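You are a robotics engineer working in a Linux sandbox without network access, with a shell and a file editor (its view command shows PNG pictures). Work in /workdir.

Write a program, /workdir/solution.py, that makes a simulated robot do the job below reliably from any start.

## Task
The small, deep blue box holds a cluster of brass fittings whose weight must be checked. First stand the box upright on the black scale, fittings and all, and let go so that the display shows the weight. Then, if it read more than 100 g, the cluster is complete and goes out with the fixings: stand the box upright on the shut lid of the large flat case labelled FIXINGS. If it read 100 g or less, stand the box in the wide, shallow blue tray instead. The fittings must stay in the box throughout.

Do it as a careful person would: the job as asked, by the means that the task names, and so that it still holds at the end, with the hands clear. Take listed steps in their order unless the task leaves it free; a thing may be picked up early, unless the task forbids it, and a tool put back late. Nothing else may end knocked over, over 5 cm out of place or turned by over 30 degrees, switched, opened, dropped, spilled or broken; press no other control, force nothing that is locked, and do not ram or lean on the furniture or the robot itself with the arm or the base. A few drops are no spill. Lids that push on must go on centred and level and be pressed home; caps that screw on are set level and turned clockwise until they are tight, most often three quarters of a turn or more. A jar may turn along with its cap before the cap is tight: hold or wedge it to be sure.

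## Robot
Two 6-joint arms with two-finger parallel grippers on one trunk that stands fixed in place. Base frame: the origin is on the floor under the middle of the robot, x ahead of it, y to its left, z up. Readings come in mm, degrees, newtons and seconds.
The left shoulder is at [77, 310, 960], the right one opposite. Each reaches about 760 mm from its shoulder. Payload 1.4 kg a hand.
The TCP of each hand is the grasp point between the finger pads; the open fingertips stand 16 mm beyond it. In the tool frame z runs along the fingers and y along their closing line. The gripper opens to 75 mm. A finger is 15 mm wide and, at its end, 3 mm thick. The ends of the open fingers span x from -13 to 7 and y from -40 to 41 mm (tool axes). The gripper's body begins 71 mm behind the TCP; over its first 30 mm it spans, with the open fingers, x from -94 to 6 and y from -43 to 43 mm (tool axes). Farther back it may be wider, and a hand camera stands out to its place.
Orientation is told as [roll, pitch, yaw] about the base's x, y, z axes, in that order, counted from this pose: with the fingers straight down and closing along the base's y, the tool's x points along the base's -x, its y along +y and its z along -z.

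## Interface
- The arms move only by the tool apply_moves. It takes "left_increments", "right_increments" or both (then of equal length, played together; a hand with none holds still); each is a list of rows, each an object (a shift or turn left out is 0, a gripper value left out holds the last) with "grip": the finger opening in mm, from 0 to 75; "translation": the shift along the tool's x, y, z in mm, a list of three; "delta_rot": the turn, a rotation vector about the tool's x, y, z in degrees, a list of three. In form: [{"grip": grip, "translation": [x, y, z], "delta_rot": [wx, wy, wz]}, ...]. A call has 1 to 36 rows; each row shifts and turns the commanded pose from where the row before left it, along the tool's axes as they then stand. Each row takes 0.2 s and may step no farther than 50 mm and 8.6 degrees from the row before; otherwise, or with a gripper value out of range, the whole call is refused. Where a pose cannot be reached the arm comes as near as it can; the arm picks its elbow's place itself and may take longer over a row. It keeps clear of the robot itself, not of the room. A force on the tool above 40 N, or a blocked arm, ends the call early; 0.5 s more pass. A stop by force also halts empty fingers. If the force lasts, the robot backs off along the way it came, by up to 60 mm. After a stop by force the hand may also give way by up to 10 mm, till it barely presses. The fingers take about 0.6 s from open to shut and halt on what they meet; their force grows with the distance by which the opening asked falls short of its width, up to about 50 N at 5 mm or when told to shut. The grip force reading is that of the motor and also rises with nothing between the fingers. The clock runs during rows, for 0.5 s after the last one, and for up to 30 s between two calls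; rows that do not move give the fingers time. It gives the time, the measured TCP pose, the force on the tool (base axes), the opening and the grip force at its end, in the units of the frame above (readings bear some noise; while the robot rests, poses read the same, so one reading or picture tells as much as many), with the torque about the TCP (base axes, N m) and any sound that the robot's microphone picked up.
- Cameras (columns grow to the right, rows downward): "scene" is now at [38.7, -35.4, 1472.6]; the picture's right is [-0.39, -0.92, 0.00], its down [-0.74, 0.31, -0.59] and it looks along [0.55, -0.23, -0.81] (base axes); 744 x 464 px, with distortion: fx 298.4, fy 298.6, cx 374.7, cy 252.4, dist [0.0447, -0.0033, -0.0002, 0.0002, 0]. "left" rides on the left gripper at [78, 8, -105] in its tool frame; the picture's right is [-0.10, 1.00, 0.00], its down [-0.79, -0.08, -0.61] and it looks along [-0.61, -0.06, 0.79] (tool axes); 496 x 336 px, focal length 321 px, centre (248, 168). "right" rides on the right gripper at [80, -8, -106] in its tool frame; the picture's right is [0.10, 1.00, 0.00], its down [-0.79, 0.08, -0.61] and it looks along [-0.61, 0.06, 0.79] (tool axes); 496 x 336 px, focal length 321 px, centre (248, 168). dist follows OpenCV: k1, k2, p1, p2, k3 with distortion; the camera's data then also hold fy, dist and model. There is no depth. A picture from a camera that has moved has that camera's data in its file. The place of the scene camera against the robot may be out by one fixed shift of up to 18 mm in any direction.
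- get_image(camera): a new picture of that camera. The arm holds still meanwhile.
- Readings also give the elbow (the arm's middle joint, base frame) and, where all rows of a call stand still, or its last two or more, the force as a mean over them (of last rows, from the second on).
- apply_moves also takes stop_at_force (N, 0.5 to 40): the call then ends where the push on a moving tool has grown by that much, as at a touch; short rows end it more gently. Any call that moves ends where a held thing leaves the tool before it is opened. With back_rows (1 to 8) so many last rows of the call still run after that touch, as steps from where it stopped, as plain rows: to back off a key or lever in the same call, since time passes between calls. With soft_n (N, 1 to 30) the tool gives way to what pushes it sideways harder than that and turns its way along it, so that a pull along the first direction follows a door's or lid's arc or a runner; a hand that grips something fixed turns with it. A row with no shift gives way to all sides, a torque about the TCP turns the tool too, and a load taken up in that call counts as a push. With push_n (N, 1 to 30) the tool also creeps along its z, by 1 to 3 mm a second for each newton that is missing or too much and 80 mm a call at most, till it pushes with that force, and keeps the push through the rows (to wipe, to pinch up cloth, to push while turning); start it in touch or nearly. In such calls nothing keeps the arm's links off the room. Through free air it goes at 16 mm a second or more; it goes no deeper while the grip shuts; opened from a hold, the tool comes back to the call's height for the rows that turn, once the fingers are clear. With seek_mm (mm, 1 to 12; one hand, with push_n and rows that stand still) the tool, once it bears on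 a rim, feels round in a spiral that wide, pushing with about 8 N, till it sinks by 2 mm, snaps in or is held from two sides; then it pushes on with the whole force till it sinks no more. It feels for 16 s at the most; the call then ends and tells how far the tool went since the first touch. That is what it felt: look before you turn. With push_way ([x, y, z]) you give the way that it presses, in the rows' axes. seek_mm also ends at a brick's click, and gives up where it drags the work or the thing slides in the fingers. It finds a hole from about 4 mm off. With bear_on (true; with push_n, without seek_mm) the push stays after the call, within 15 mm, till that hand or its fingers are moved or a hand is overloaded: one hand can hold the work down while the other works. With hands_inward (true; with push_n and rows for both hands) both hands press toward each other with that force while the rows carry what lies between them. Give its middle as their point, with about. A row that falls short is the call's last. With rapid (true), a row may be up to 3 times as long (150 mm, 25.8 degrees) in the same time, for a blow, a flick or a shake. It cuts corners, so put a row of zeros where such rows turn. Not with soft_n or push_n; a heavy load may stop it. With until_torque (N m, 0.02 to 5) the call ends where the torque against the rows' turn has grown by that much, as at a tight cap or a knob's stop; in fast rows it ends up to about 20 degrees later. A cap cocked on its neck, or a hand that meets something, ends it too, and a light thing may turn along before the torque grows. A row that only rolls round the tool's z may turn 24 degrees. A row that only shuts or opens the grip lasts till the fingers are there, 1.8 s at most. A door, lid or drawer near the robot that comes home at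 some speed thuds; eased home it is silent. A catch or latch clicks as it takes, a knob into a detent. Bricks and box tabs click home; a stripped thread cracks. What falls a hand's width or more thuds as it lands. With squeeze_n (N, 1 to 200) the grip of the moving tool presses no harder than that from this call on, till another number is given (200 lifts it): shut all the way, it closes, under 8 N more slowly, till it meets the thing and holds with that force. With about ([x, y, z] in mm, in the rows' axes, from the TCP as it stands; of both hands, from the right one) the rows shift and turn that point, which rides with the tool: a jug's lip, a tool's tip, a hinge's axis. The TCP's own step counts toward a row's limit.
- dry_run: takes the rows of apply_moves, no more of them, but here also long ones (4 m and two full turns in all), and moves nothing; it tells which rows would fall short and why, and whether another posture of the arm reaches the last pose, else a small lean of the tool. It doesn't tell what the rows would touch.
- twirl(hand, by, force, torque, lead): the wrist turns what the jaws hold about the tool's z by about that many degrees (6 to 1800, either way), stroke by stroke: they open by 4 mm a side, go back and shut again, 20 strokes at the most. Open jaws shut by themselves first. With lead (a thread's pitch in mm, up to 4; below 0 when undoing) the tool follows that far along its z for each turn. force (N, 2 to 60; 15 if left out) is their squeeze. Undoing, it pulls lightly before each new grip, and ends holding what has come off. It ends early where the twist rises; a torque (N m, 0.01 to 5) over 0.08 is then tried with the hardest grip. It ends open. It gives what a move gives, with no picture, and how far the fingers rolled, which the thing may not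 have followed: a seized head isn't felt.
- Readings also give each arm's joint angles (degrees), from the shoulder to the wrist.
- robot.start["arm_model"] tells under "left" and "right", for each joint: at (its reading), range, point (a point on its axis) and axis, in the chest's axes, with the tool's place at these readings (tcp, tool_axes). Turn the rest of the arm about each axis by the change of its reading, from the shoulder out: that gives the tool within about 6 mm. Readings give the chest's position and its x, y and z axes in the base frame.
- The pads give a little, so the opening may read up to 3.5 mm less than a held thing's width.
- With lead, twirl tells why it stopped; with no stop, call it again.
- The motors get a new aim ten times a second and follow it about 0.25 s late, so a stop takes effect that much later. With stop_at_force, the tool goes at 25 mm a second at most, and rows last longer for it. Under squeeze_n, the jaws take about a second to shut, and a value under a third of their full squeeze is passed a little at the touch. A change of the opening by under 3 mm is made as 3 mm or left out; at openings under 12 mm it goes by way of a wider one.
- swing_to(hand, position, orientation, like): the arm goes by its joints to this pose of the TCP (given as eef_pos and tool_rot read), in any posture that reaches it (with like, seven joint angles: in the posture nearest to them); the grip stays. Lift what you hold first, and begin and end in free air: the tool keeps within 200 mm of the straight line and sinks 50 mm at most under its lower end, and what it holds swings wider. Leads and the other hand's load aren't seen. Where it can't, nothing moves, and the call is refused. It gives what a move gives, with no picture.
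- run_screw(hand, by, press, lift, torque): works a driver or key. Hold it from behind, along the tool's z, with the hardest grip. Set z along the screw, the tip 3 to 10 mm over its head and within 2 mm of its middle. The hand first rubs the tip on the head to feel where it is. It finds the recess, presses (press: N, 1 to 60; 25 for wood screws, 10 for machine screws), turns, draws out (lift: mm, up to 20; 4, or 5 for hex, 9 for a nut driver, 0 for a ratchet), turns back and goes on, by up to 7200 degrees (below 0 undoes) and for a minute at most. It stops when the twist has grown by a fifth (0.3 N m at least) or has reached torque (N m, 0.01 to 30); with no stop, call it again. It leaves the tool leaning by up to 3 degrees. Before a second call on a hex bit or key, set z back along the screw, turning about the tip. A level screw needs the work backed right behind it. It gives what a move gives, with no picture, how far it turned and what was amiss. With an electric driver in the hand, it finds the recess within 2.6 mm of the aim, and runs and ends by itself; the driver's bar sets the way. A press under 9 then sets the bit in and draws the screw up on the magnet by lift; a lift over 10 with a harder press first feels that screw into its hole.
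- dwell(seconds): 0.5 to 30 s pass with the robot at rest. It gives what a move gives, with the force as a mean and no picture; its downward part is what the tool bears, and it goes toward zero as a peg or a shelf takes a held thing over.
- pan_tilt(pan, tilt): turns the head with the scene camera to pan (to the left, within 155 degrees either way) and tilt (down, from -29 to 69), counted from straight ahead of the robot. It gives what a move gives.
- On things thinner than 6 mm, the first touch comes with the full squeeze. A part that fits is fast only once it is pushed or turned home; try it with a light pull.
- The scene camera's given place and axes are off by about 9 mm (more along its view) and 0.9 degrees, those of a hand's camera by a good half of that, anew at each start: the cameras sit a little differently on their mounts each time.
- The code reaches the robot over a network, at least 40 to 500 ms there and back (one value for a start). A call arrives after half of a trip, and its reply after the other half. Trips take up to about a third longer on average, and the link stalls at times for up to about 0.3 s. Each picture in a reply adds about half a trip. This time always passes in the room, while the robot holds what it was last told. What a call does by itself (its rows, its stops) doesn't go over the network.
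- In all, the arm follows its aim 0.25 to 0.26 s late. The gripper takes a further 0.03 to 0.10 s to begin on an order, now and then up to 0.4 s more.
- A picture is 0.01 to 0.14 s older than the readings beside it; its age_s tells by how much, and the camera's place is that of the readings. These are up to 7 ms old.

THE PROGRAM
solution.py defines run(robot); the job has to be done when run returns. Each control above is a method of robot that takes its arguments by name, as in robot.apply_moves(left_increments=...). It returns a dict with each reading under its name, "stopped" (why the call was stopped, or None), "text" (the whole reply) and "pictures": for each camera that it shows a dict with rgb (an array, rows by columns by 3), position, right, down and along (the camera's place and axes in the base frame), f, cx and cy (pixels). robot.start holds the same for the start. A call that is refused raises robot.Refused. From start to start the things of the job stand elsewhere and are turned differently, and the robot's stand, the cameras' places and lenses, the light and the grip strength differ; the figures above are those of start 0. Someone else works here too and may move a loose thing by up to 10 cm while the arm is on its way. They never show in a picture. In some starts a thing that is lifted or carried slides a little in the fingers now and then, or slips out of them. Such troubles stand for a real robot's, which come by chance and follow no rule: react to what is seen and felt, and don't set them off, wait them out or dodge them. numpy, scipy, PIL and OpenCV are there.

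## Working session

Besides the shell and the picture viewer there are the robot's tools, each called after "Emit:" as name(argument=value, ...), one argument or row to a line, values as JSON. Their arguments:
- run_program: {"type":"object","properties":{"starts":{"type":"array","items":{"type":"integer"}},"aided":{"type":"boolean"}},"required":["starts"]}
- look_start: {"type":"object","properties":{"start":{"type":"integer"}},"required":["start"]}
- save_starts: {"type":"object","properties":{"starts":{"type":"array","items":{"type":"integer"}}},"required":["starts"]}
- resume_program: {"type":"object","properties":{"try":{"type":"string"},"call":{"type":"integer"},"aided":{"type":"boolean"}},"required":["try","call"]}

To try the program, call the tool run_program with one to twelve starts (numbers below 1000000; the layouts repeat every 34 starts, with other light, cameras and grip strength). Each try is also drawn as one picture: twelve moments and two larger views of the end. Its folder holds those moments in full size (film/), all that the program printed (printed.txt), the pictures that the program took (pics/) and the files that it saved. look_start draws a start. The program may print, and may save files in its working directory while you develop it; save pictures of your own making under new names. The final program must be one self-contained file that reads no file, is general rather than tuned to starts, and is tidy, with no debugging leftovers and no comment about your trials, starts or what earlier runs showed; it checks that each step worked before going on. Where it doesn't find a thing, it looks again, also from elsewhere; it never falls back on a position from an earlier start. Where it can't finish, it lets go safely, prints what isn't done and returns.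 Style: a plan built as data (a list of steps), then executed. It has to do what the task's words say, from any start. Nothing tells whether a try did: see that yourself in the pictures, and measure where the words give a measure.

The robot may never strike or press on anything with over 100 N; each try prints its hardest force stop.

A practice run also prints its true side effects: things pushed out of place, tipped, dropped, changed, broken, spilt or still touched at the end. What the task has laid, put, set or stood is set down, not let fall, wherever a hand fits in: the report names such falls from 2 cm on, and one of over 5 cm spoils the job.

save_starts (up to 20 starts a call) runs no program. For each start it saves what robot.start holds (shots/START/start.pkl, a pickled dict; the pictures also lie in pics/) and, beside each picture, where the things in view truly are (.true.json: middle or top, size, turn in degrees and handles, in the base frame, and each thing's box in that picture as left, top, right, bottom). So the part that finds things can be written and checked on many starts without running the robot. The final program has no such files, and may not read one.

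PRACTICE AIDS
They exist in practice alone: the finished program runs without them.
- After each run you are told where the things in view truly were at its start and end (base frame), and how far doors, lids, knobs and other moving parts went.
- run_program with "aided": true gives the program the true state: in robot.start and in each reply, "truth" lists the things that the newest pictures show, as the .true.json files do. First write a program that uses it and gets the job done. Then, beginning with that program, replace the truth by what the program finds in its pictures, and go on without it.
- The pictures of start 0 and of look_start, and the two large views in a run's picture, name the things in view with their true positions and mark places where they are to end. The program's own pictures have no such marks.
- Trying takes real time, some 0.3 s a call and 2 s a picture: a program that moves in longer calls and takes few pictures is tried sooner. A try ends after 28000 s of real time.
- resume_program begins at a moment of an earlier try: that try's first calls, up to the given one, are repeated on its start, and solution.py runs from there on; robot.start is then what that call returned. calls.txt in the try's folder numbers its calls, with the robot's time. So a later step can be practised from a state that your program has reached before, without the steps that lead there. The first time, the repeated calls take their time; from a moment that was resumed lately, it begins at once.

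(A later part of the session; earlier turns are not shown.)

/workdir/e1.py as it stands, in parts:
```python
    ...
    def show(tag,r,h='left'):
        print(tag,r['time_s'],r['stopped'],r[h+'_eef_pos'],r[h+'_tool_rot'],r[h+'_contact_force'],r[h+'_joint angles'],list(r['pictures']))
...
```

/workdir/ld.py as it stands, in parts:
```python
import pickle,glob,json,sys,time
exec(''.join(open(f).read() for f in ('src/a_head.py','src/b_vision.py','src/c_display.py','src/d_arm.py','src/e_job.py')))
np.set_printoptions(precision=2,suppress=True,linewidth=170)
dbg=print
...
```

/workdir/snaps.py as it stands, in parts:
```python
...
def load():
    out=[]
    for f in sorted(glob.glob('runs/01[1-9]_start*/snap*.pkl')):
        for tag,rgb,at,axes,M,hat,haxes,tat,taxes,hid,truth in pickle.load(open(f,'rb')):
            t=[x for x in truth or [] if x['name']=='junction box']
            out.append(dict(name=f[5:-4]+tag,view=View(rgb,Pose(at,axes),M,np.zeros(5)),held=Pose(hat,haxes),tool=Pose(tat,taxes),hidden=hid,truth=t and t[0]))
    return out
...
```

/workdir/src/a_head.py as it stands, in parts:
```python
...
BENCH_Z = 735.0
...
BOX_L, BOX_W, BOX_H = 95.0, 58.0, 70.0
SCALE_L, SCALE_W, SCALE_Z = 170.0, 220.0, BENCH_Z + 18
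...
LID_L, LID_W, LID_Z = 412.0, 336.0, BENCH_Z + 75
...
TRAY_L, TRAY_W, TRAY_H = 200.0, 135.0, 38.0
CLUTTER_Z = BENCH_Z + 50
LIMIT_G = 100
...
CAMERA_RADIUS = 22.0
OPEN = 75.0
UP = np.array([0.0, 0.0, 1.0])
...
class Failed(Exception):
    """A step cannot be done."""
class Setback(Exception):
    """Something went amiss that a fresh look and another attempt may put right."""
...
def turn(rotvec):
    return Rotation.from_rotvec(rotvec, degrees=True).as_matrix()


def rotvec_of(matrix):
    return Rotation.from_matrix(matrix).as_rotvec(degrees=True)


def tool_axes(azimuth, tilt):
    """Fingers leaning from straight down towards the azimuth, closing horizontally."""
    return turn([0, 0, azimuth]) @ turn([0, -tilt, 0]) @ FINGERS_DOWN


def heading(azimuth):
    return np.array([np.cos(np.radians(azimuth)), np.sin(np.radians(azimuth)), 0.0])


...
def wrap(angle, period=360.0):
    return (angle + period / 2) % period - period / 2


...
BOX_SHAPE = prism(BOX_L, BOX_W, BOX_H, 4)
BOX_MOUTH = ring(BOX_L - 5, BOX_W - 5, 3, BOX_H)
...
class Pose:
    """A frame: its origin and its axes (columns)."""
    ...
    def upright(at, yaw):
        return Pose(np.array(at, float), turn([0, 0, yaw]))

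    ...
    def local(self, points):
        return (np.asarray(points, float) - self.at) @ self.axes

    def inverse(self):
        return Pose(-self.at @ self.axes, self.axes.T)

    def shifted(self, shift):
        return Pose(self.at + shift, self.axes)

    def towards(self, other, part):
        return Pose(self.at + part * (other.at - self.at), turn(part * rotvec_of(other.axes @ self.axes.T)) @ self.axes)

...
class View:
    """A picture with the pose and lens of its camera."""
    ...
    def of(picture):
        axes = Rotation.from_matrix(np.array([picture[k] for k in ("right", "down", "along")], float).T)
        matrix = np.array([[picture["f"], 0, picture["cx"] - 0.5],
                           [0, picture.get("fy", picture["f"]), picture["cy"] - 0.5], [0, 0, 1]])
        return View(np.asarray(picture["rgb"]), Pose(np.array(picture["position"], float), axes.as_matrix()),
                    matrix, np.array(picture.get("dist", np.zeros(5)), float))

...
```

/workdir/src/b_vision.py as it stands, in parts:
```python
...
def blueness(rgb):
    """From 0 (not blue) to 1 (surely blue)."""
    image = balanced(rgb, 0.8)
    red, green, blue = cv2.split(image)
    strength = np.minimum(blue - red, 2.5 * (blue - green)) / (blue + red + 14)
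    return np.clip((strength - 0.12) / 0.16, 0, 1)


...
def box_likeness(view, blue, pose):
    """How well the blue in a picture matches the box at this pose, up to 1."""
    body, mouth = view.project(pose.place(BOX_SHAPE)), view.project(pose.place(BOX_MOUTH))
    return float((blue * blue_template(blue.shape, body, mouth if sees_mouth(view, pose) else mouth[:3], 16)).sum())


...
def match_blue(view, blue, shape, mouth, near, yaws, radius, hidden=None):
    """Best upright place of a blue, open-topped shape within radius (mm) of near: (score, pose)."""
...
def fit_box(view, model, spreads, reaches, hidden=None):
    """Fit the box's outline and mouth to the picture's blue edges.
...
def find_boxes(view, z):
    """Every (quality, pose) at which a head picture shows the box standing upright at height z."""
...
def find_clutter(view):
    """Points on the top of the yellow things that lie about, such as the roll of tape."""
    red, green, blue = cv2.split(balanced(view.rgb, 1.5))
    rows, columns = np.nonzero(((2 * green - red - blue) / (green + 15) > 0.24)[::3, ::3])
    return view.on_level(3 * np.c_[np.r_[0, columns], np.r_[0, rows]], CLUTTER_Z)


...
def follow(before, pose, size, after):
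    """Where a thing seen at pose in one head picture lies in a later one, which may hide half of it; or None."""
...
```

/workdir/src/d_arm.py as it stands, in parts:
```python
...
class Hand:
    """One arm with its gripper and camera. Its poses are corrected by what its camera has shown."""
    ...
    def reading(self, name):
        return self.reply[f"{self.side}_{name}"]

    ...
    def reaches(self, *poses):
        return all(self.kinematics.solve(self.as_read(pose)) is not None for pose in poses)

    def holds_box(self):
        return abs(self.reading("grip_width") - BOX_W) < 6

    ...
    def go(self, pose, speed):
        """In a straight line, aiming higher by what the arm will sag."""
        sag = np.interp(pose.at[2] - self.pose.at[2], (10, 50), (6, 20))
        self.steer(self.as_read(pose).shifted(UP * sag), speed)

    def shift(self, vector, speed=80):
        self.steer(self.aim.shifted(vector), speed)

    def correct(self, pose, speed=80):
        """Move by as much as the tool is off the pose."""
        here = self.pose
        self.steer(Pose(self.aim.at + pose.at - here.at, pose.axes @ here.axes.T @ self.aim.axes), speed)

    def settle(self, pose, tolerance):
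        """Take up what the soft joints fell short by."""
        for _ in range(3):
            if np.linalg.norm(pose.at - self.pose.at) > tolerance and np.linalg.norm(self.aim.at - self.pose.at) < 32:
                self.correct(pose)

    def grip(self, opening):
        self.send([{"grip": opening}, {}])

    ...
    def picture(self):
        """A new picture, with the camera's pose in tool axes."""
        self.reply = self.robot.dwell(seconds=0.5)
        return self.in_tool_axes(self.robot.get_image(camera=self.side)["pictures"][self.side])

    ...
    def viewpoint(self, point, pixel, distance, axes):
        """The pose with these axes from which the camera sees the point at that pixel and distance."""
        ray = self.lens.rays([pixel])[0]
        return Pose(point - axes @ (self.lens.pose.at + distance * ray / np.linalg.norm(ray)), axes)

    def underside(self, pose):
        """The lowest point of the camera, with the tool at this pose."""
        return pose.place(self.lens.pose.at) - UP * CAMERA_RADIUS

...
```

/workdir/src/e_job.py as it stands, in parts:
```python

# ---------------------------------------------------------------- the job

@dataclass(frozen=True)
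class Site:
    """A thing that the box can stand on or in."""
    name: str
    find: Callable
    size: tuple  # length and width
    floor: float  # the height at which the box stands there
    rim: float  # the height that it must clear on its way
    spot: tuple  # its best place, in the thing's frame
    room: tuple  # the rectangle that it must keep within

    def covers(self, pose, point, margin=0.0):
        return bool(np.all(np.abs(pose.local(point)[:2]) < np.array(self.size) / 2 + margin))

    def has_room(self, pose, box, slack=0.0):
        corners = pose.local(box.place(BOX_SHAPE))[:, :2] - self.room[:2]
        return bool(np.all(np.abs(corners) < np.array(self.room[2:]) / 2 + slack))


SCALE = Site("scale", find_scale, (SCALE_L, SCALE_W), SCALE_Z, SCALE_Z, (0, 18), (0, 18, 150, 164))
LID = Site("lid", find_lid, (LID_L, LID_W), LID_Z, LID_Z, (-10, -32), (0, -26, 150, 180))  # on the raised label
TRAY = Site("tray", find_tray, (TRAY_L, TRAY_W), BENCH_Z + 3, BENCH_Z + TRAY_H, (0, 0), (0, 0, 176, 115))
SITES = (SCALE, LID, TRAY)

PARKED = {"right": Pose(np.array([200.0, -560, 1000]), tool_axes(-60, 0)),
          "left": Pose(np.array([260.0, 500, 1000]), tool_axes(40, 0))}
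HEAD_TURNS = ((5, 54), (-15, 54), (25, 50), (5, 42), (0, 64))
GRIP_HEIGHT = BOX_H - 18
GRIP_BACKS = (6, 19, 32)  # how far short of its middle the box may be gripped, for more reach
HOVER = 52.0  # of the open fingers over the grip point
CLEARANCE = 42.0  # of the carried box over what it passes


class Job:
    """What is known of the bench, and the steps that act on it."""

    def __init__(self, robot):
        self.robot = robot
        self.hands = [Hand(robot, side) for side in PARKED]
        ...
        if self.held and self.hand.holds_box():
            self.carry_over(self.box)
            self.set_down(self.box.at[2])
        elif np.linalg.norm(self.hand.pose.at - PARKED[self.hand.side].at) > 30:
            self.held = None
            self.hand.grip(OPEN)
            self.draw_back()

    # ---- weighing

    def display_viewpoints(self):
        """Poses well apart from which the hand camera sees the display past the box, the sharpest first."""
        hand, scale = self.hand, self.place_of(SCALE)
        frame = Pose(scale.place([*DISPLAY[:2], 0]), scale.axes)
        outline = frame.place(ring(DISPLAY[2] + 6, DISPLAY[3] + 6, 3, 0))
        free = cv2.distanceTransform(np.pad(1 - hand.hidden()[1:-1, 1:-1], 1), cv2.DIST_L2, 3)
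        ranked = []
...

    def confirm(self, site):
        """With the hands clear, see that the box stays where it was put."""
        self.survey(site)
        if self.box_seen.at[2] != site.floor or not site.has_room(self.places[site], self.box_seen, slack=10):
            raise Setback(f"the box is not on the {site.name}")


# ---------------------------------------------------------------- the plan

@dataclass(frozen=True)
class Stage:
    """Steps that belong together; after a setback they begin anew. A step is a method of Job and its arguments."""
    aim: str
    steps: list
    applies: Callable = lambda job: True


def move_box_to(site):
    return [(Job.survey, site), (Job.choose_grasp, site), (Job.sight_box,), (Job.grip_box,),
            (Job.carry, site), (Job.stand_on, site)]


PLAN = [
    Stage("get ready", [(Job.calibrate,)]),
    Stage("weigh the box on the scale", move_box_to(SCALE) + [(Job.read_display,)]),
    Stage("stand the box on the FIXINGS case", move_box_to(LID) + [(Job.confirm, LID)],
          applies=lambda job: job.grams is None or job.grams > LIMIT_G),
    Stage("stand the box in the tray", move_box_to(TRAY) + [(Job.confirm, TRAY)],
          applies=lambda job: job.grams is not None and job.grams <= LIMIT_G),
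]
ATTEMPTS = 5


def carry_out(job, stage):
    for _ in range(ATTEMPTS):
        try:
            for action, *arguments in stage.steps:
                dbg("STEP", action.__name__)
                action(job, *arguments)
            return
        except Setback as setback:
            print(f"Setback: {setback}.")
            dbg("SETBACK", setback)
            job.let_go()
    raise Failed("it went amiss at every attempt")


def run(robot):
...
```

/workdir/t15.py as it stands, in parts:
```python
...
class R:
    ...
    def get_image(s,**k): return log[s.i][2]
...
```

View /workdir/v/s1.png

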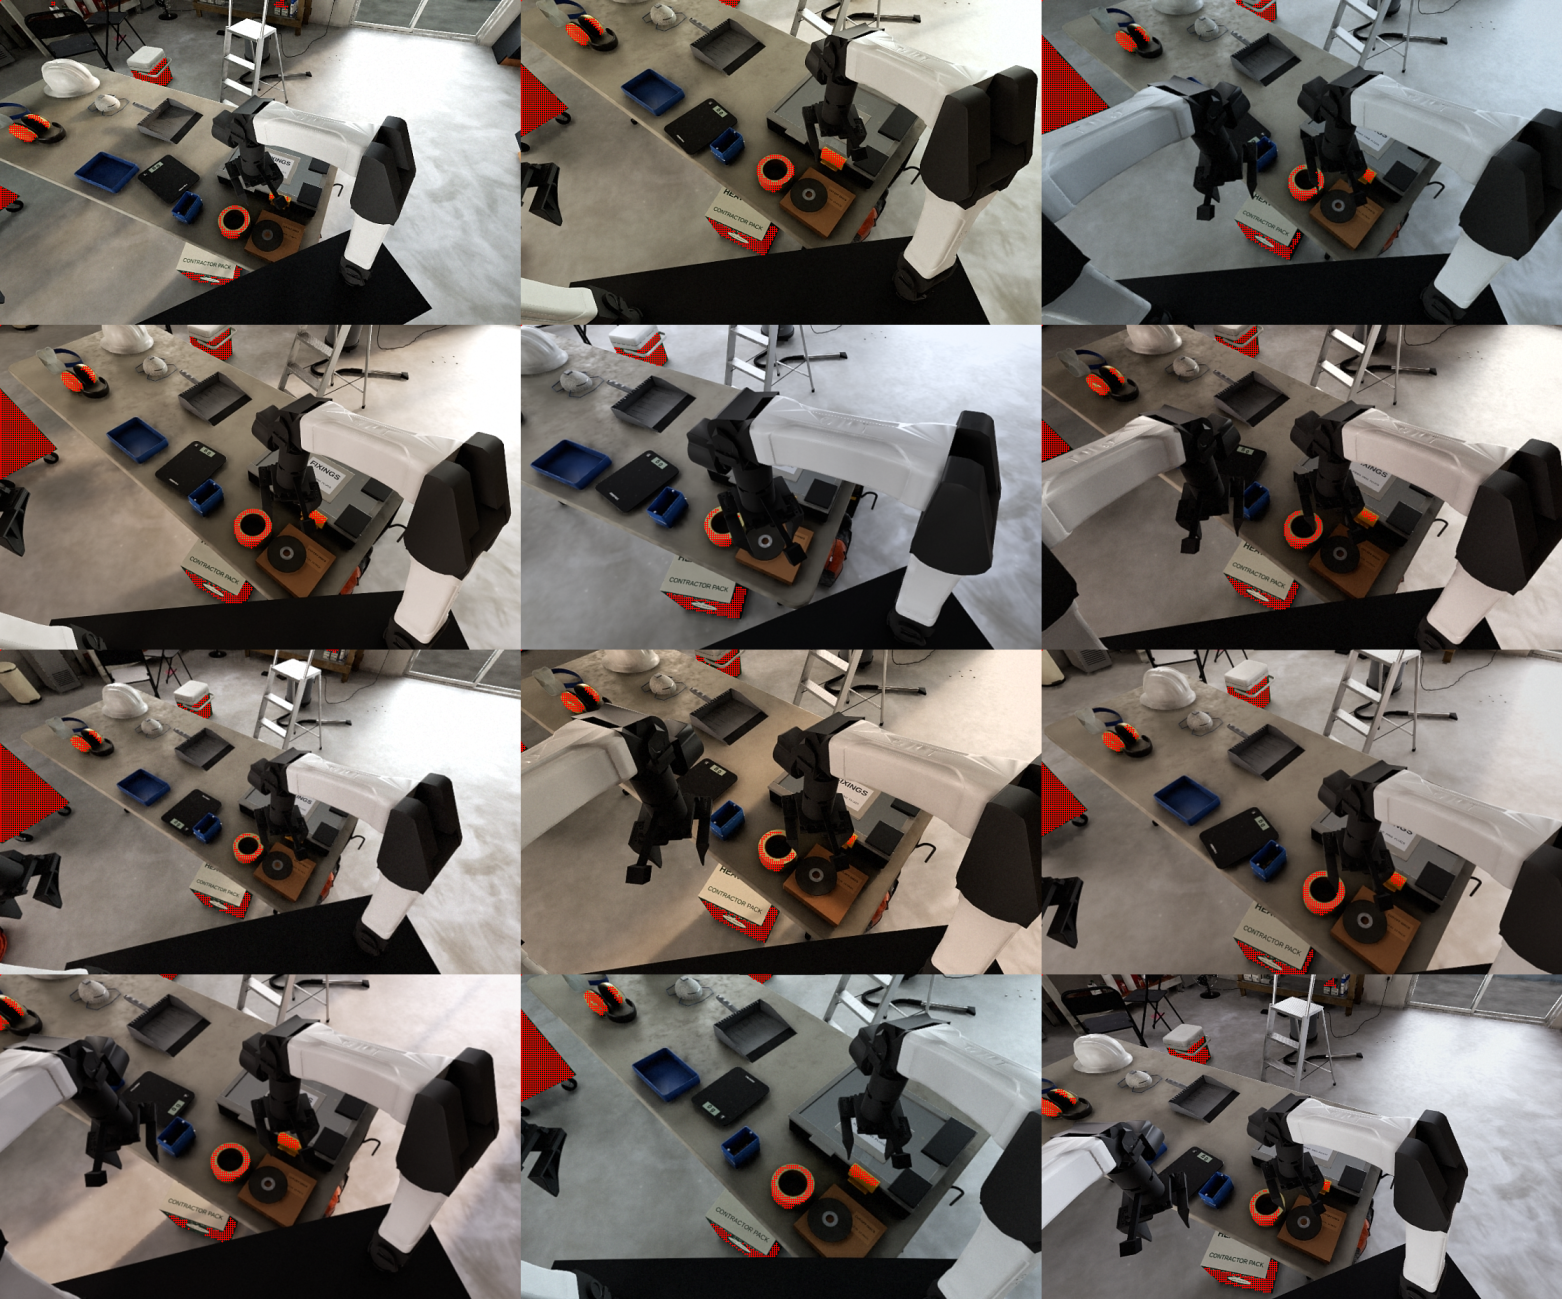

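```bash
cd /workdir && python - <<'E'
p='src/b_vision.py'; s=open(p).read()
s=s.replace('''    rows, columns = np.nonzero(((2 * green - red - blue) / (green + 15) > 0.24)[::3, ::3])
''','''    yellow = (2 * green - red - blue > 0.24 * (green + 15)) & (red > 0.85 * green)
    rows, columns = np.nonzero(yellow[::3, ::3])
''')
open(p,'w').write(s)
old=open('src/e_job.py').read()
weigh=old[old.index('    # ---- weighing'):old.index('    def confirm(')]
new='''
# ---------------------------------------------------------------- the job

@dataclass(frozen=True)
class Thing:
    """Something that the box can stand on or in."""
    name: str
    find: Callable
    size: tuple  # length and width
    floor: float  # the height at which the box stands there
    rim: float  # the height that it must clear on its way

    def covers(self, pose, point, margin=0.0):
        return bool(np.all(np.abs(pose.local(point)[:2]) < np.array(self.size) / 2 + margin))


@dataclass(frozen=True)
class Site:
    """A place for the box on a thing, in that thing's frame."""
    thing: Thing
    spot: tuple  # the best place for its middle
    room: tuple  # the rectangle that it must keep within

    def has_room(self, pose, box, slack=0.0):
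        corners = pose.local(box.place(BOX_SHAPE))[:, :2] - self.room[:2]
        return bool(np.all(np.abs(corners) < np.array(self.room[2:]) / 2 + slack))


SCALE = Thing("scale", find_scale, (SCALE_L, SCALE_W), SCALE_Z, SCALE_Z)
LID = Thing("lid", find_lid, (LID_L, LID_W), LID_Z - 4, LID_Z)  # its label stands 9 mm higher than the rest
TRAY = Thing("tray", find_tray, (TRAY_L, TRAY_W), BENCH_Z + 3, BENCH_Z + TRAY_H)
THINGS = (SCALE, LID, TRAY)

ON_SCALE = Site(SCALE, (0, 18), (0, 18, 150, 164))
ON_LID = Site(LID, (0, 0), (0, 0, LID_L + 20, LID_W + 20))
ON_LABEL = Site(LID, (0, -30), (0, -26, 150, 152))
ON_LID_CORNER = Site(LID, (-135, -95), (-135, -70, 130, 200))
IN_TRAY = Site(TRAY, (0, 0), (0, 0, 176, 115))

PARKED = {"right": Pose(np.array([200.0, -560, 1000]), tool_axes(-60, 0)),
          "left": Pose(np.array([260.0, 500, 1000]), tool_axes(40, 0))}
HEAD_TURNS = ((5, 54), (-15, 54), (25, 50), (5, 42), (0, 64))

# Ways to grip the box by its long sides, the surest first: (tilt of the fingers, how far short of its middle, height).
GRIP_COSTS = np.array([0.4, 0.6, 0.8])
GRIPS = sorted(product((20, 28, 36, 43, 50, 55, 60, 63), (0, 12), (32, 39, 46, 53)), key=GRIP_COSTS.dot)
HOVER = BOX_H + 34  # of the open fingers over the box's foot
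CLEARANCE = 46.0  # of the carried box over what it passes
LEAST_DEPTH = 10.0  # of the grip point under the rim, for a sure hold


class Job:
    """What is known of the bench, and the steps that act on it."""

    def __init__(self, robot):
        self.robot = robot
        self.hands = [Hand(robot, side) for side in PARKED]
        self.hand = self.hands[-1]
        self.sightings = {}  # thing: (head picture, pose in it) when it was found
        self.places = {}  # thing: its latest pose, as the head camera has it
        self.overview = self.box_seen = self.clutter = None  # the latest clear head picture and what it shows
        self.offset, self.offsets = np.zeros(3), []  # from the head camera's places to the arm's
        self.site = None  # where the box goes next
        self.box = None  # where it last stood, as the arm has it
        self.grasp = None  # the tool in the box's frame
        self.held = None  # the box in the tool's frame, while it is carried
        self.grams = None

    # ---- looking with the head

    def head_view(self):
        return View.of(self.robot.get_image(camera="scene")["pictures"]["scene"])

    def place_of(self, thing):
        return self.places[thing].shifted(self.offset)

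    def thing_under(self, point, margin=0.0):
        """The highest thing under a point of the head camera's, if any."""
        under = [thing for thing, pose in self.places.items() if pose and thing.covers(pose, point, margin)]
        return max(under, key=lambda thing: thing.rim, default=None)

    def floor_at(self, point):
        thing = self.thing_under(point)
        return thing.floor if thing else BENCH_Z

    def rim_near(self, point, margin):
        """The height of what stands within the margin of a point of the arm's."""
        thing = self.thing_under(point - self.offset, margin)
        cluttered = np.sum(np.linalg.norm((self.clutter + self.offset - point)[:, :2], axis=1) < margin) > 1
        return max(thing.rim if thing else BENCH_Z, CLUTTER_Z if cluttered else BENCH_Z)

    def follow_thing(self, thing, view):
        return follow(*self.sightings[thing], thing.size, view) if thing in self.sightings else None

    def park(self):
        for hand, _ in product(self.hands, range(2)):
            if not hand.is_near(PARKED[hand.side]):
                hand.swing(PARKED[hand.side], speed=240)

    def calibrate(self):
        self.park()
        for hand in self.hands:
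            for swing in (20, -20, 0):
                if hand.calibrate():
                    break
                hand.swing(Pose(hand.pose.at, turn([0, 0, swing]) @ PARKED[hand.side].axes))
            else:
                raise Failed(f"the {hand.side} camera does not show the fingers")

    def survey(self, wanted):
        """With the arms out of the way, find the box and the things, turning the head till they show."""
        self.park()
        for pan, tilt in HEAD_TURNS:
            self.robot.pan_tilt(pan=pan, tilt=tilt)
            view = self.overview = self.head_view()
            self.clutter = find_clutter(view)
            for thing in THINGS:
                self.places[thing] = self.follow_thing(thing, view)
                if self.places[thing] is None:
                    self.places[thing] = thing.find(view)
                    if self.places[thing]:
                        self.sightings[thing] = (view, self.places[thing])
            floors = {BENCH_Z, *(thing.floor for thing in THINGS if self.places[thing])}
            boxes = [found for z in floors for found in find_boxes(view, z) if self.floor_at(found[1].at) == z]
            if boxes and self.places[wanted]:
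                self.box_seen = max(boxes, key=lambda found: found[0])[1]
                return
        raise Setback(f"the {wanted.name} is nowhere to be seen" if boxes else "no upright box is to be seen")

    def stands_at(self, site):
        """Whether the latest survey showed the box standing at the site."""
        return self.box_seen.at[2] == site.thing.floor and site.has_room(self.places[site.thing], self.box_seen, slack=9)

    # ---- choosing a move

    def can_lower(self, hand, tool, height):
        """Whether the hand can come down to this pose from that much higher, its camera clear of what is below."""
        camera = hand.underside(tool)
        return (camera[2] > max(self.rim_near(camera, CAMERA_RADIUS) + 6, BENCH_Z + 12)
                and hand.reaches(tool.shifted(UP * height), tool))

    def goal_at(self, site, hand, grasp):
        """The pose nearest the site's best spot at which this hand can stand the box, and how far short it is."""
        thing, place = site.thing, self.place_of(site.thing)
        spot = np.r_[place.place([*site.spot, 0])[:2], thing.floor]
        bearing = hand.bearing(spot)
        lengthwise = bearing + wrap(place.yaw - bearing, 180)
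        for short, yaw in product(range(0, 48, 4), (bearing, lengthwise)):
            goal = Pose.upright(spot - short * heading(yaw), yaw)
            if site.has_room(place, goal) and self.can_lower(hand, goal @ grasp, thing.rim - thing.floor + CLEARANCE):
                return goal, short
        return None, np.inf

    def best_grasp(self, site):
        """The surest way to get the box near the site's best spot: (hand, grasp, the box as that hand faces it)."""
        least, best = np.inf, None
        for (tilt, back, height), hand in product(GRIPS, self.hands):
            cost = GRIP_COSTS @ (tilt, back, height)
            bearing = hand.bearing(self.box_seen.at)
            box = Pose.upright(self.box_seen.at + self.offset, bearing + wrap(self.box_seen.yaw - bearing, 180))
            grasp = Pose(np.array([-back, 0.0, height]), tool_axes(0, tilt))
            if cost < least and self.can_lower(hand, box @ grasp, HOVER - height):
                cost += self.goal_at(site, hand, grasp)[1]
                if cost < least:
                    least, best = cost, (hand, grasp, box)
                    dbg("grasp", site.spot, hand.side, tilt, back, height, round(cost))
        return best

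    def choose_move(self, goal, *stopovers):
        """Make for the goal or, if no hand reaches both it and the box, for the first stopover that one does."""
        for site in (goal, *(site for site in stopovers if self.places[site.thing] and not self.stands_at(site))):
            best = self.best_grasp(site)
            if best:
                self.site, (self.hand, self.grasp, self.box) = site, best
                return
        raise Setback(f"neither arm reaches both the box and the {goal.thing.name}")

    # ---- picking up

    def see_box(self, guess, radius=0, yaw_spread=1.5):
        """The standing box in a new hand picture, and the lean of the tool that the picture shows."""
        hand = self.hand
        own, hidden = hand.picture(), hand.hidden()
        tool, near = hand.pose, guess
        if radius:
            view = replace(own, pose=tool @ own.pose)
            blue = blueness(view.rgb)
            for reach in (radius, 15):
                near = match_blue(view, blue, BOX_SHAPE, BOX_MOUTH, near.at, [guess.yaw], reach, hidden)[1]
            dbg("coarse", near.at)

        def standing(x):
            return Pose.upright(near.at + x[:3], guess.yaw + x[3])

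        def model(x):
            return Pose(tool.at, tool.axes @ turn(x[4:])).inverse() @ standing(x)

        spreads = np.array([20, 20, 6, yaw_spread, *[hand.lean_spread] * 3], float)
        x, share = fit_box(own, model, spreads, (20, 10, 4, 3), hidden)
        dbg("see box", standing(x).at, round(standing(x).yaw, 1), "share", round(share, 2), "lean", rotvec_of(hand.lean @ turn(x[4:])))
        if share < 0.6:
            raise Setback("the hand camera does not show the box standing where it was expected")
        return standing(x), hand.lean @ turn(x[4:])

    def sight_box(self):
        """Find the box with the hand camera, which also tells how far the head camera is out."""
        hand, middle = self.hand, self.box.at + UP * BOX_H / 2
        for tilt, azimuth in product(range(15, 60, 5), (self.box.yaw, hand.bearing(middle))):
            pose = hand.viewpoint(middle, (248, 110), 250, tool_axes(azimuth, tilt))
            if hand.reaches(pose):
                break
        hand.swing(pose)
        box, lean = self.see_box(self.box, radius=80, yaw_spread=2.5)
        offset = (box.at - self.box_seen.at) * [1, 1, 0]
        agrees = any(np.linalg.norm(offset - earlier) < 14 for earlier in self.offsets)
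        self.offsets.append(offset)
        dbg("offset", offset, agrees, "tilt", tilt)
        if not agrees:
            seen = self.box_seen.shifted(UP * BOX_H / 2)
            if follow(self.overview, seen, (BOX_L + 40, BOX_W + 40), self.head_view()) is not seen:
                raise Setback("the box has been moved")
        self.offset, self.box, hand.lean, hand.lean_spread = offset, box, lean, 1.5

    def see_slide(self, held):
        """How far the box has sunk in the fingers from this pose in tool axes, and how well the picture bears it out."""
        own = self.hand.picture()
        blue, down = blueness(own.rgb), -UP @ self.hand.pose.axes
        likeness, slide = max((box_likeness(own, blue, held.shifted(slide * down)), slide) for slide in range(-4, 60, 2))
        dbg("slide", slide, round(likeness, 2), (self.hand.pose @ held.shifted(slide * down)).at)
        return held.shifted(slide * down), likeness

    def grip_box(self):
        hand = self.hand
        hand.swing((self.box @ self.grasp).shifted(UP * (HOVER - self.grasp.at[2])), speed=140)
        self.box, hand.lean = self.see_box(self.box)
        tool = self.box @ self.grasp
        hand.settle(Pose(np.r_[tool.at[:2], hand.pose.at[2]], tool.axes), 2.5)
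        hand.correct(tool, speed=80)
        hand.settle(tool, 4)
        between, likeness = self.see_slide(hand.pose.inverse() @ self.box)
        dbg("at grip", hand.pose.at - tool.at, between.place(self.grasp.at))
        if likeness < 0.5 or np.any(np.abs(between.place(self.grasp.at)) > (14, 8, 14)):
            raise Setback("the box is not between the fingers")
        hand.grip(0)
        dbg("grip", hand.reading("grip_width"), hand.reading("grasp_force"))
        if not hand.holds_box():
            raise Setback("the fingers did not close on the box's sides")
        self.held = between.shifted(-between.place(self.grasp.at) * [0, 1, 0])

    # ---- carrying and setting down

    def check_hold(self):
        held, likeness = self.see_slide(self.held)
        if not self.hand.holds_box():
            raise Setback("the box has slipped out of the fingers")
        if likeness > 0.5:
            self.held = held

    def bring_to(self, box):
        """Move the carried box to this pose, and see that it is still in the fingers."""
        tool = box @ self.held.inverse()
        if np.linalg.norm(tool.at - self.hand.pose.at) > 12:
            self.hand.go(tool, speed=170)
            self.hand.settle(tool, 12)
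            self.check_hold()

    def way_over(self, goal):
        """Poses of the box: lifted, high enough for all that is on its way, and over the goal."""
        here = self.hand.pose @ self.held
        way = [Pose.upright(here.at, here.yaw).towards(goal, part) for part in np.linspace(0, 1, 16)]
        rims = [max(self.rim_near(box.at, 0.8 * BOX_L),
                    self.rim_near(self.hand.underside(box @ self.held.inverse()), 2 * CAMERA_RADIUS) - 15) for box in way]
        stops = ((0, rims[0]), (max(np.argmax(rims) - 1, 0), max(rims)), (-1, max(rims)))
        return [Pose(np.r_[way[i].at[:2], rim + CLEARANCE], way[i].axes) for i, rim in stops]

    def carry(self):
        """Bring the box over the site, following that if it has been moved meanwhile."""
        site, thing = self.site, self.site.thing
        for attempt in range(3):
            goal, short = self.goal_at(site, self.hand, self.grasp)
            dbg("goal", goal and goal.at, short, goal and self.place_of(thing).local(goal.at))
            if goal is None:
                raise Setback(f"the {thing.name} is out of reach")
            lifted, *onward = self.way_over(goal)
            self.bring_to(lifted)
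            if attempt == 0 and self.held.inverse().at[2] > BOX_H - LEAST_DEPTH:
                raise Setback("the box has slid too far in the fingers")
            for box in onward:
                self.bring_to(box)
            before = self.places[thing]
            self.places[thing] = self.follow_thing(thing, self.head_view()) or before
            if np.linalg.norm(self.places[thing].at - before.at) < 8:
                self.hand.settle(onward[-1] @ self.held.inverse(), 6)
                if site.has_room(self.place_of(thing), self.hand.pose @ self.held, slack=8):
                    return
        raise Setback(f"the box does not come to lie over the {thing.name}")

    def set_down(self):
        """Lower the box till the hand sinks no further, let go and draw back."""
        hand, box = self.hand, self.hand.pose @ self.held
        floor = self.floor_at(box.at - self.offset)
        hand.shift(UP * min(hand.pose.at[2] - box.at[2] + floor + 24 - hand.aim.at[2], 0), speed=70)
        heights = [hand.pose.at[2]]
        while len(heights) < 4 or heights[-4] - heights[-1] > 3.5:
            if (hand.pose @ self.held).at[2] < floor - 30:
                raise Setback("nothing bears the box where it was to stand")
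            hand.shift(-4 * UP)
            heights.append(hand.pose.at[2])
        box = hand.pose @ self.held
        dbg("landed", box.at, rotvec_of(box.axes), np.diff(heights), "pressing", hand.pose.at - hand.aim.at)
        hand.shift(UP * max(hand.pose.at[2] - hand.aim.at[2] - 2, 0))
        self.box, self.held = Pose.upright(np.r_[box.at[:2], floor], box.yaw), None
        hand.grip(OPEN)
        self.draw_back()

    def draw_back(self):
        self.hand.shift(75 * UP - 35 * self.hand.pose.axes[:, 2], speed=110)

    def let_go(self):
        """Leave the hand empty and clear; a box still in it is put back where it stood."""
        hand = self.hand
        if self.held and hand.holds_box():
            if np.linalg.norm(((hand.pose @ self.held).at - self.box.at)[:2]) > 20:
                for box in self.way_over(self.box):
                    self.bring_to(box)
            self.set_down()
        elif not hand.is_near(PARKED[hand.side]):
            self.held = None
            if hand.reading("grip_width") > 2:
                hand.grip(OPEN)
            self.draw_back()
            hand.grip(OPEN)

'''+weigh+'''
# ---------------------------------------------------------------- the plan

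@dataclass(frozen=True)
class Stage:
    """Steps that are gone through, anew after a setback, till their aim is seen to be met.

    A step is a method of Job and its arguments.
    """
    aim: str
    steps: list
    met: Callable = lambda job: True
    applies: Callable = lambda job: True


def move_box(goal, *stopovers):
    return [(Job.let_go,), (Job.survey, goal.thing), (Job.choose_move, goal, *stopovers),
            (Job.sight_box,), (Job.grip_box,), (Job.carry,), (Job.set_down,)]


def is_light(job):
    return job.grams is not None and job.grams <= LIMIT_G


TO_LABEL = move_box(ON_LABEL, ON_LID_CORNER, ON_SCALE) + [(Job.survey, LID)]
PLAN = [
    Stage("get ready", [(Job.calibrate,)]),
    Stage("weigh the box on the scale", move_box(ON_SCALE) + [(Job.read_display,), (Job.survey, SCALE)],
          met=lambda job: job.stands_at(ON_SCALE)),
    Stage("stand the box on the FIXINGS case", TO_LABEL,
          met=lambda job: job.stands_at(ON_LID), applies=lambda job: not is_light(job)),
    Stage("move it in from the case's edge", TO_LABEL,
          met=lambda job: job.stands_at(ON_LABEL), applies=lambda job: not is_light(job) and not job.stands_at(ON_LABEL)),
    Stage("stand the box in the tray", move_box(IN_TRAY) + [(Job.survey, TRAY)],
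          met=lambda job: job.stands_at(IN_TRAY), applies=is_light),
]
ATTEMPTS = 8


def carry_out(job, stage):
    for _ in range(ATTEMPTS):
        try:
            for action, *arguments in stage.steps:
                dbg("STEP", action.__name__)
                action(job, *arguments)
            dbg("MET", stage.met(job), job.places and [(t.name, job.places[t].local(job.box_seen.at)) for t in THINGS[:2] if job.places[t]])
            if stage.met(job):
                return
        except Setback as setback:
            print(f"Setback: {setback}.")
            dbg("SETBACK", setback)
    raise Failed("it went amiss at every attempt")


def run(robot):
    job = Job(robot)
    for number, stage in enumerate(PLAN):
        try:
            if stage.applies(job):
                carry_out(job, stage)
        except (Failed, robot.Refused) as reason:
            for action in (Job.let_go, Job.let_go, Job.park):
                with suppress(Setback, robot.Refused):
                    action(job)
            print(f"Stopped: {reason}. Not done:", "; ".join(s.aim for s in PLAN[number:] if s.applies(job)))
            return
    print("Done.")
'''
new=new.replace('''        return self.box_seen.at[2] == site.thing.floor and site.has_room(self.places[site.thing], self.box_seen, slack=9)''','''        box, place = self.box_seen, self.places.get(site.thing)
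        return bool(box and place) and box.at[2] == site.thing.floor and site.has_room(place, box, slack=9)''')
open('src/e_job.py','w').write(new)
p='src/d_arm.py'; s=open(p).read()
s=s.replace('''    def holds_box(self):''','''    def is_near(self, pose):
        return np.linalg.norm(self.pose.at - pose.at) < 35

    def holds_box(self):''')
open(p,'w').write(s)
E
cat > t13.py <<'E'
exec(open('ld.py').read())
class R: pass
for s in range(int(sys.argv[1]),int(sys.argv[2])):
    r=R(); r.start=pickle.load(open(f'shots/{s}/start.pkl','rb'))
    T={t['name']:t for t in json.load(open(f'shots/{s}/pics/000_scene.true.json'))['things']}
    j=Job(r); out=[]; dbg=lambda *a: out.append(a)
    b=np.array(T['junction box']['centre']); sc=T['mixing scale']
    j.places={SCALE:Pose.upright(np.r_[sc['centre'][:2],753],sc['yaw']),LID:Pose.upright(b+[59,-396,40],-135)}
    j.clutter=b+[-116,-145,0]+np.array([57*heading(a) for a in range(0,360,5)])
    j.box_seen=Pose.upright(b-UP*35,135); t=time.time(); txt=str(s)
    for sites in ((ON_SCALE,),(ON_LABEL,ON_LID_CORNER,ON_SCALE),(ON_LABEL,ON_LID_CORNER,ON_SCALE)):
        if j.stands_at(ON_LABEL): break
        try: j.choose_move(*sites)
        except Setback as e: txt+=' FAIL'; break
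        g,sh=j.goal_at(j.site,j.hand,j.grasp); o=[o for o in out if o[0]=='grasp'][-1]
        txt+=f' | {o[1:6]} short {sh}'; j.box_seen=g
    print(txt,'t %.1f'%(time.time()-t))
E
(python t13.py 0 12 & python t13.py 12 23 & python t13.py 23 34; wait) | sort -n; nproc
```

```text
0 | ((0, 18), 'left', 36, 0, 32) short 0 | ((-135, -95), 'left', 50, 0, 32) short 0 | ((0, -30), 'right', 36, 0, 32) short 0 t 0.9
1 | ((0, 18), 'left', 20, 0, 32) short 0 | ((0, -30), 'left', 50, 12, 32) short 0 t 0.5
2 | ((0, 18), 'left', 50, 0, 32) short 0 | ((0, -30), 'left', 60, 12, 46) short 20 t 0.7
3 | ((0, 18), 'left', 36, 0, 32) short 0 | ((0, -30), 'left', 60, 12, 46) short 20 t 0.8
4 | ((0, 18), 'left', 50, 0, 32) short 0 | ((0, -30), 'left', 60, 12, 46) short 20 t 0.7
5 | ((0, 18), 'left', 36, 0, 32) short 0 | ((-135, -95), 'left', 63, 12, 53) short 0 | ((0, -30), 'right', 55, 0, 39) short 0 t 1.7
6 | ((0, 18), 'left', 36, 0, 32) short 0 | ((0, -30), 'left', 60, 12, 46) short 20 t 0.8
7 | ((0, 18), 'left', 36, 0, 32) short 0 | ((0, -30), 'left', 60, 12, 46) short 20 t 0.7
8 | ((0, 18), 'left', 28, 0, 32) short 0 | ((0, -30), 'left', 60, 12, 32) short 20 t 0.8
9 | ((0, 18), 'left', 43, 0, 32) short 0 | ((-135, -95), 'left', 60, 12, 32) short 4 | ((0, -30), 'right', 50, 12, 32) short 0 t 1.1
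10 | ((0, 18), 'left', 20, 0, 32) short 0 | ((0, -30), 'left', 50, 12, 32) short 0 t 0.3
11 | ((0, 18), 'left', 43, 0, 32) short 0 | ((0, -30), 'left', 60, 12, 32) short 20 t 0.5
12 | ((0, 18), 'left', 36, 0, 32) short 0 | ((0, -30), 'left', 60, 12, 39) short 20 t 0.8
13 | ((0, 18), 'left', 36, 0, 32) short 0 | ((0, -30), 'left', 60, 12, 46) short 20 t 0.8
14 | ((0, 18), 'left', 43, 0, 32) short 0 | ((0, -30), 'left', 60, 12, 46) short 20 t 0.9
15 | ((0, 18), 'left', 28, 0, 32) short 0 | ((0, -30), 'left', 50, 12, 32) short 0 t 0.4
16 | ((0, 18), 'left', 50, 12, 32) short 0 | ((-135, -95), 'left', 63, 12, 46) short 8 | ((0, 18), 'left', 63, 12, 46) short 0 t 1.6
17 | ((0, 18), 'left', 50, 0, 32) short 0 | ((-135, -95), 'left', 63, 12, 53) short 8 | ((0, 18), 'left', 63, 12, 53) short 0 t 1.5
18 | ((0, 18), 'left', 20, 0, 32) short 0 | ((0, -30), 'left', 60, 12, 39) short 20 t 1.3
19 | ((0, 18), 'left', 43, 0, 32) short 0 | ((-135, -95), 'left', 60, 12, 39) short 0 | ((0, -30), 'right', 43, 0, 32) short 0 t 1.5
20 | ((0, 18), 'left', 28, 0, 32) short 0 | ((0, -30), 'left', 60, 12, 39) short 20 t 0.6
21 | ((0, 18), 'left', 36, 0, 32) short 0 | ((0, -30), 'left', 60, 12, 39) short 20 t 0.5
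22 | ((0, 18), 'left', 43, 0, 32) short 0 | ((-135, -95), 'left', 63, 12, 53) short 0 | ((0, -30), 'right', 55, 0, 39) short 0 t 0.9
23 | ((0, 18), 'left', 28, 0, 32) short 0 | ((0, -30), 'left', 60, 12, 39) short 20 t 1.1
24 | ((0, 18), 'left', 36, 0, 32) short 0 | ((0, -30), 'left', 50, 12, 32) short 0 t 0.2
25 | ((0, 18), 'left', 28, 0, 32) short 0 | ((0, -30), 'left', 50, 12, 32) short 0 t 0.3
26 | ((0, 18), 'left', 43, 0, 32) short 0 | ((0, -30), 'left', 50, 12, 32) short 0 t 0.3
27 | ((0, 18), 'left', 43, 0, 32) short 0 | ((0, -30), 'left', 60, 12, 46) short 20 t 0.7
28 | ((0, 18), 'left', 50, 0, 32) short 0 | ((-135, -95), 'left', 63, 12, 46) short 0 | ((0, -30), 'right', 55, 0, 39) short 0 t 1.2
29 | ((0, 18), 'left', 36, 0, 32) short 0 | ((0, -30), 'left', 50, 12, 32) short 0 t 0.3
30 | ((0, 18), 'left', 36, 0, 32) short 0 | ((0, -30), 'left', 60, 12, 39) short 20 t 0.9
31 | ((0, 18), 'left', 28, 0, 32) short 0 | ((-135, -95), 'left', 60, 12, 46) short 4 | ((0, -30), 'right', 43, 0, 32) short 0 t 1.8
32 | ((0, 18), 'left', 43, 0, 32) short 0 | ((0, -30), 'left', 60, 12, 46) short 20 t 0.8
33 | ((0, 18), 'left', 50, 0, 32) short 0 | ((0, -30), 'left', 60, 12, 39) short 20 t 0.7
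2
```

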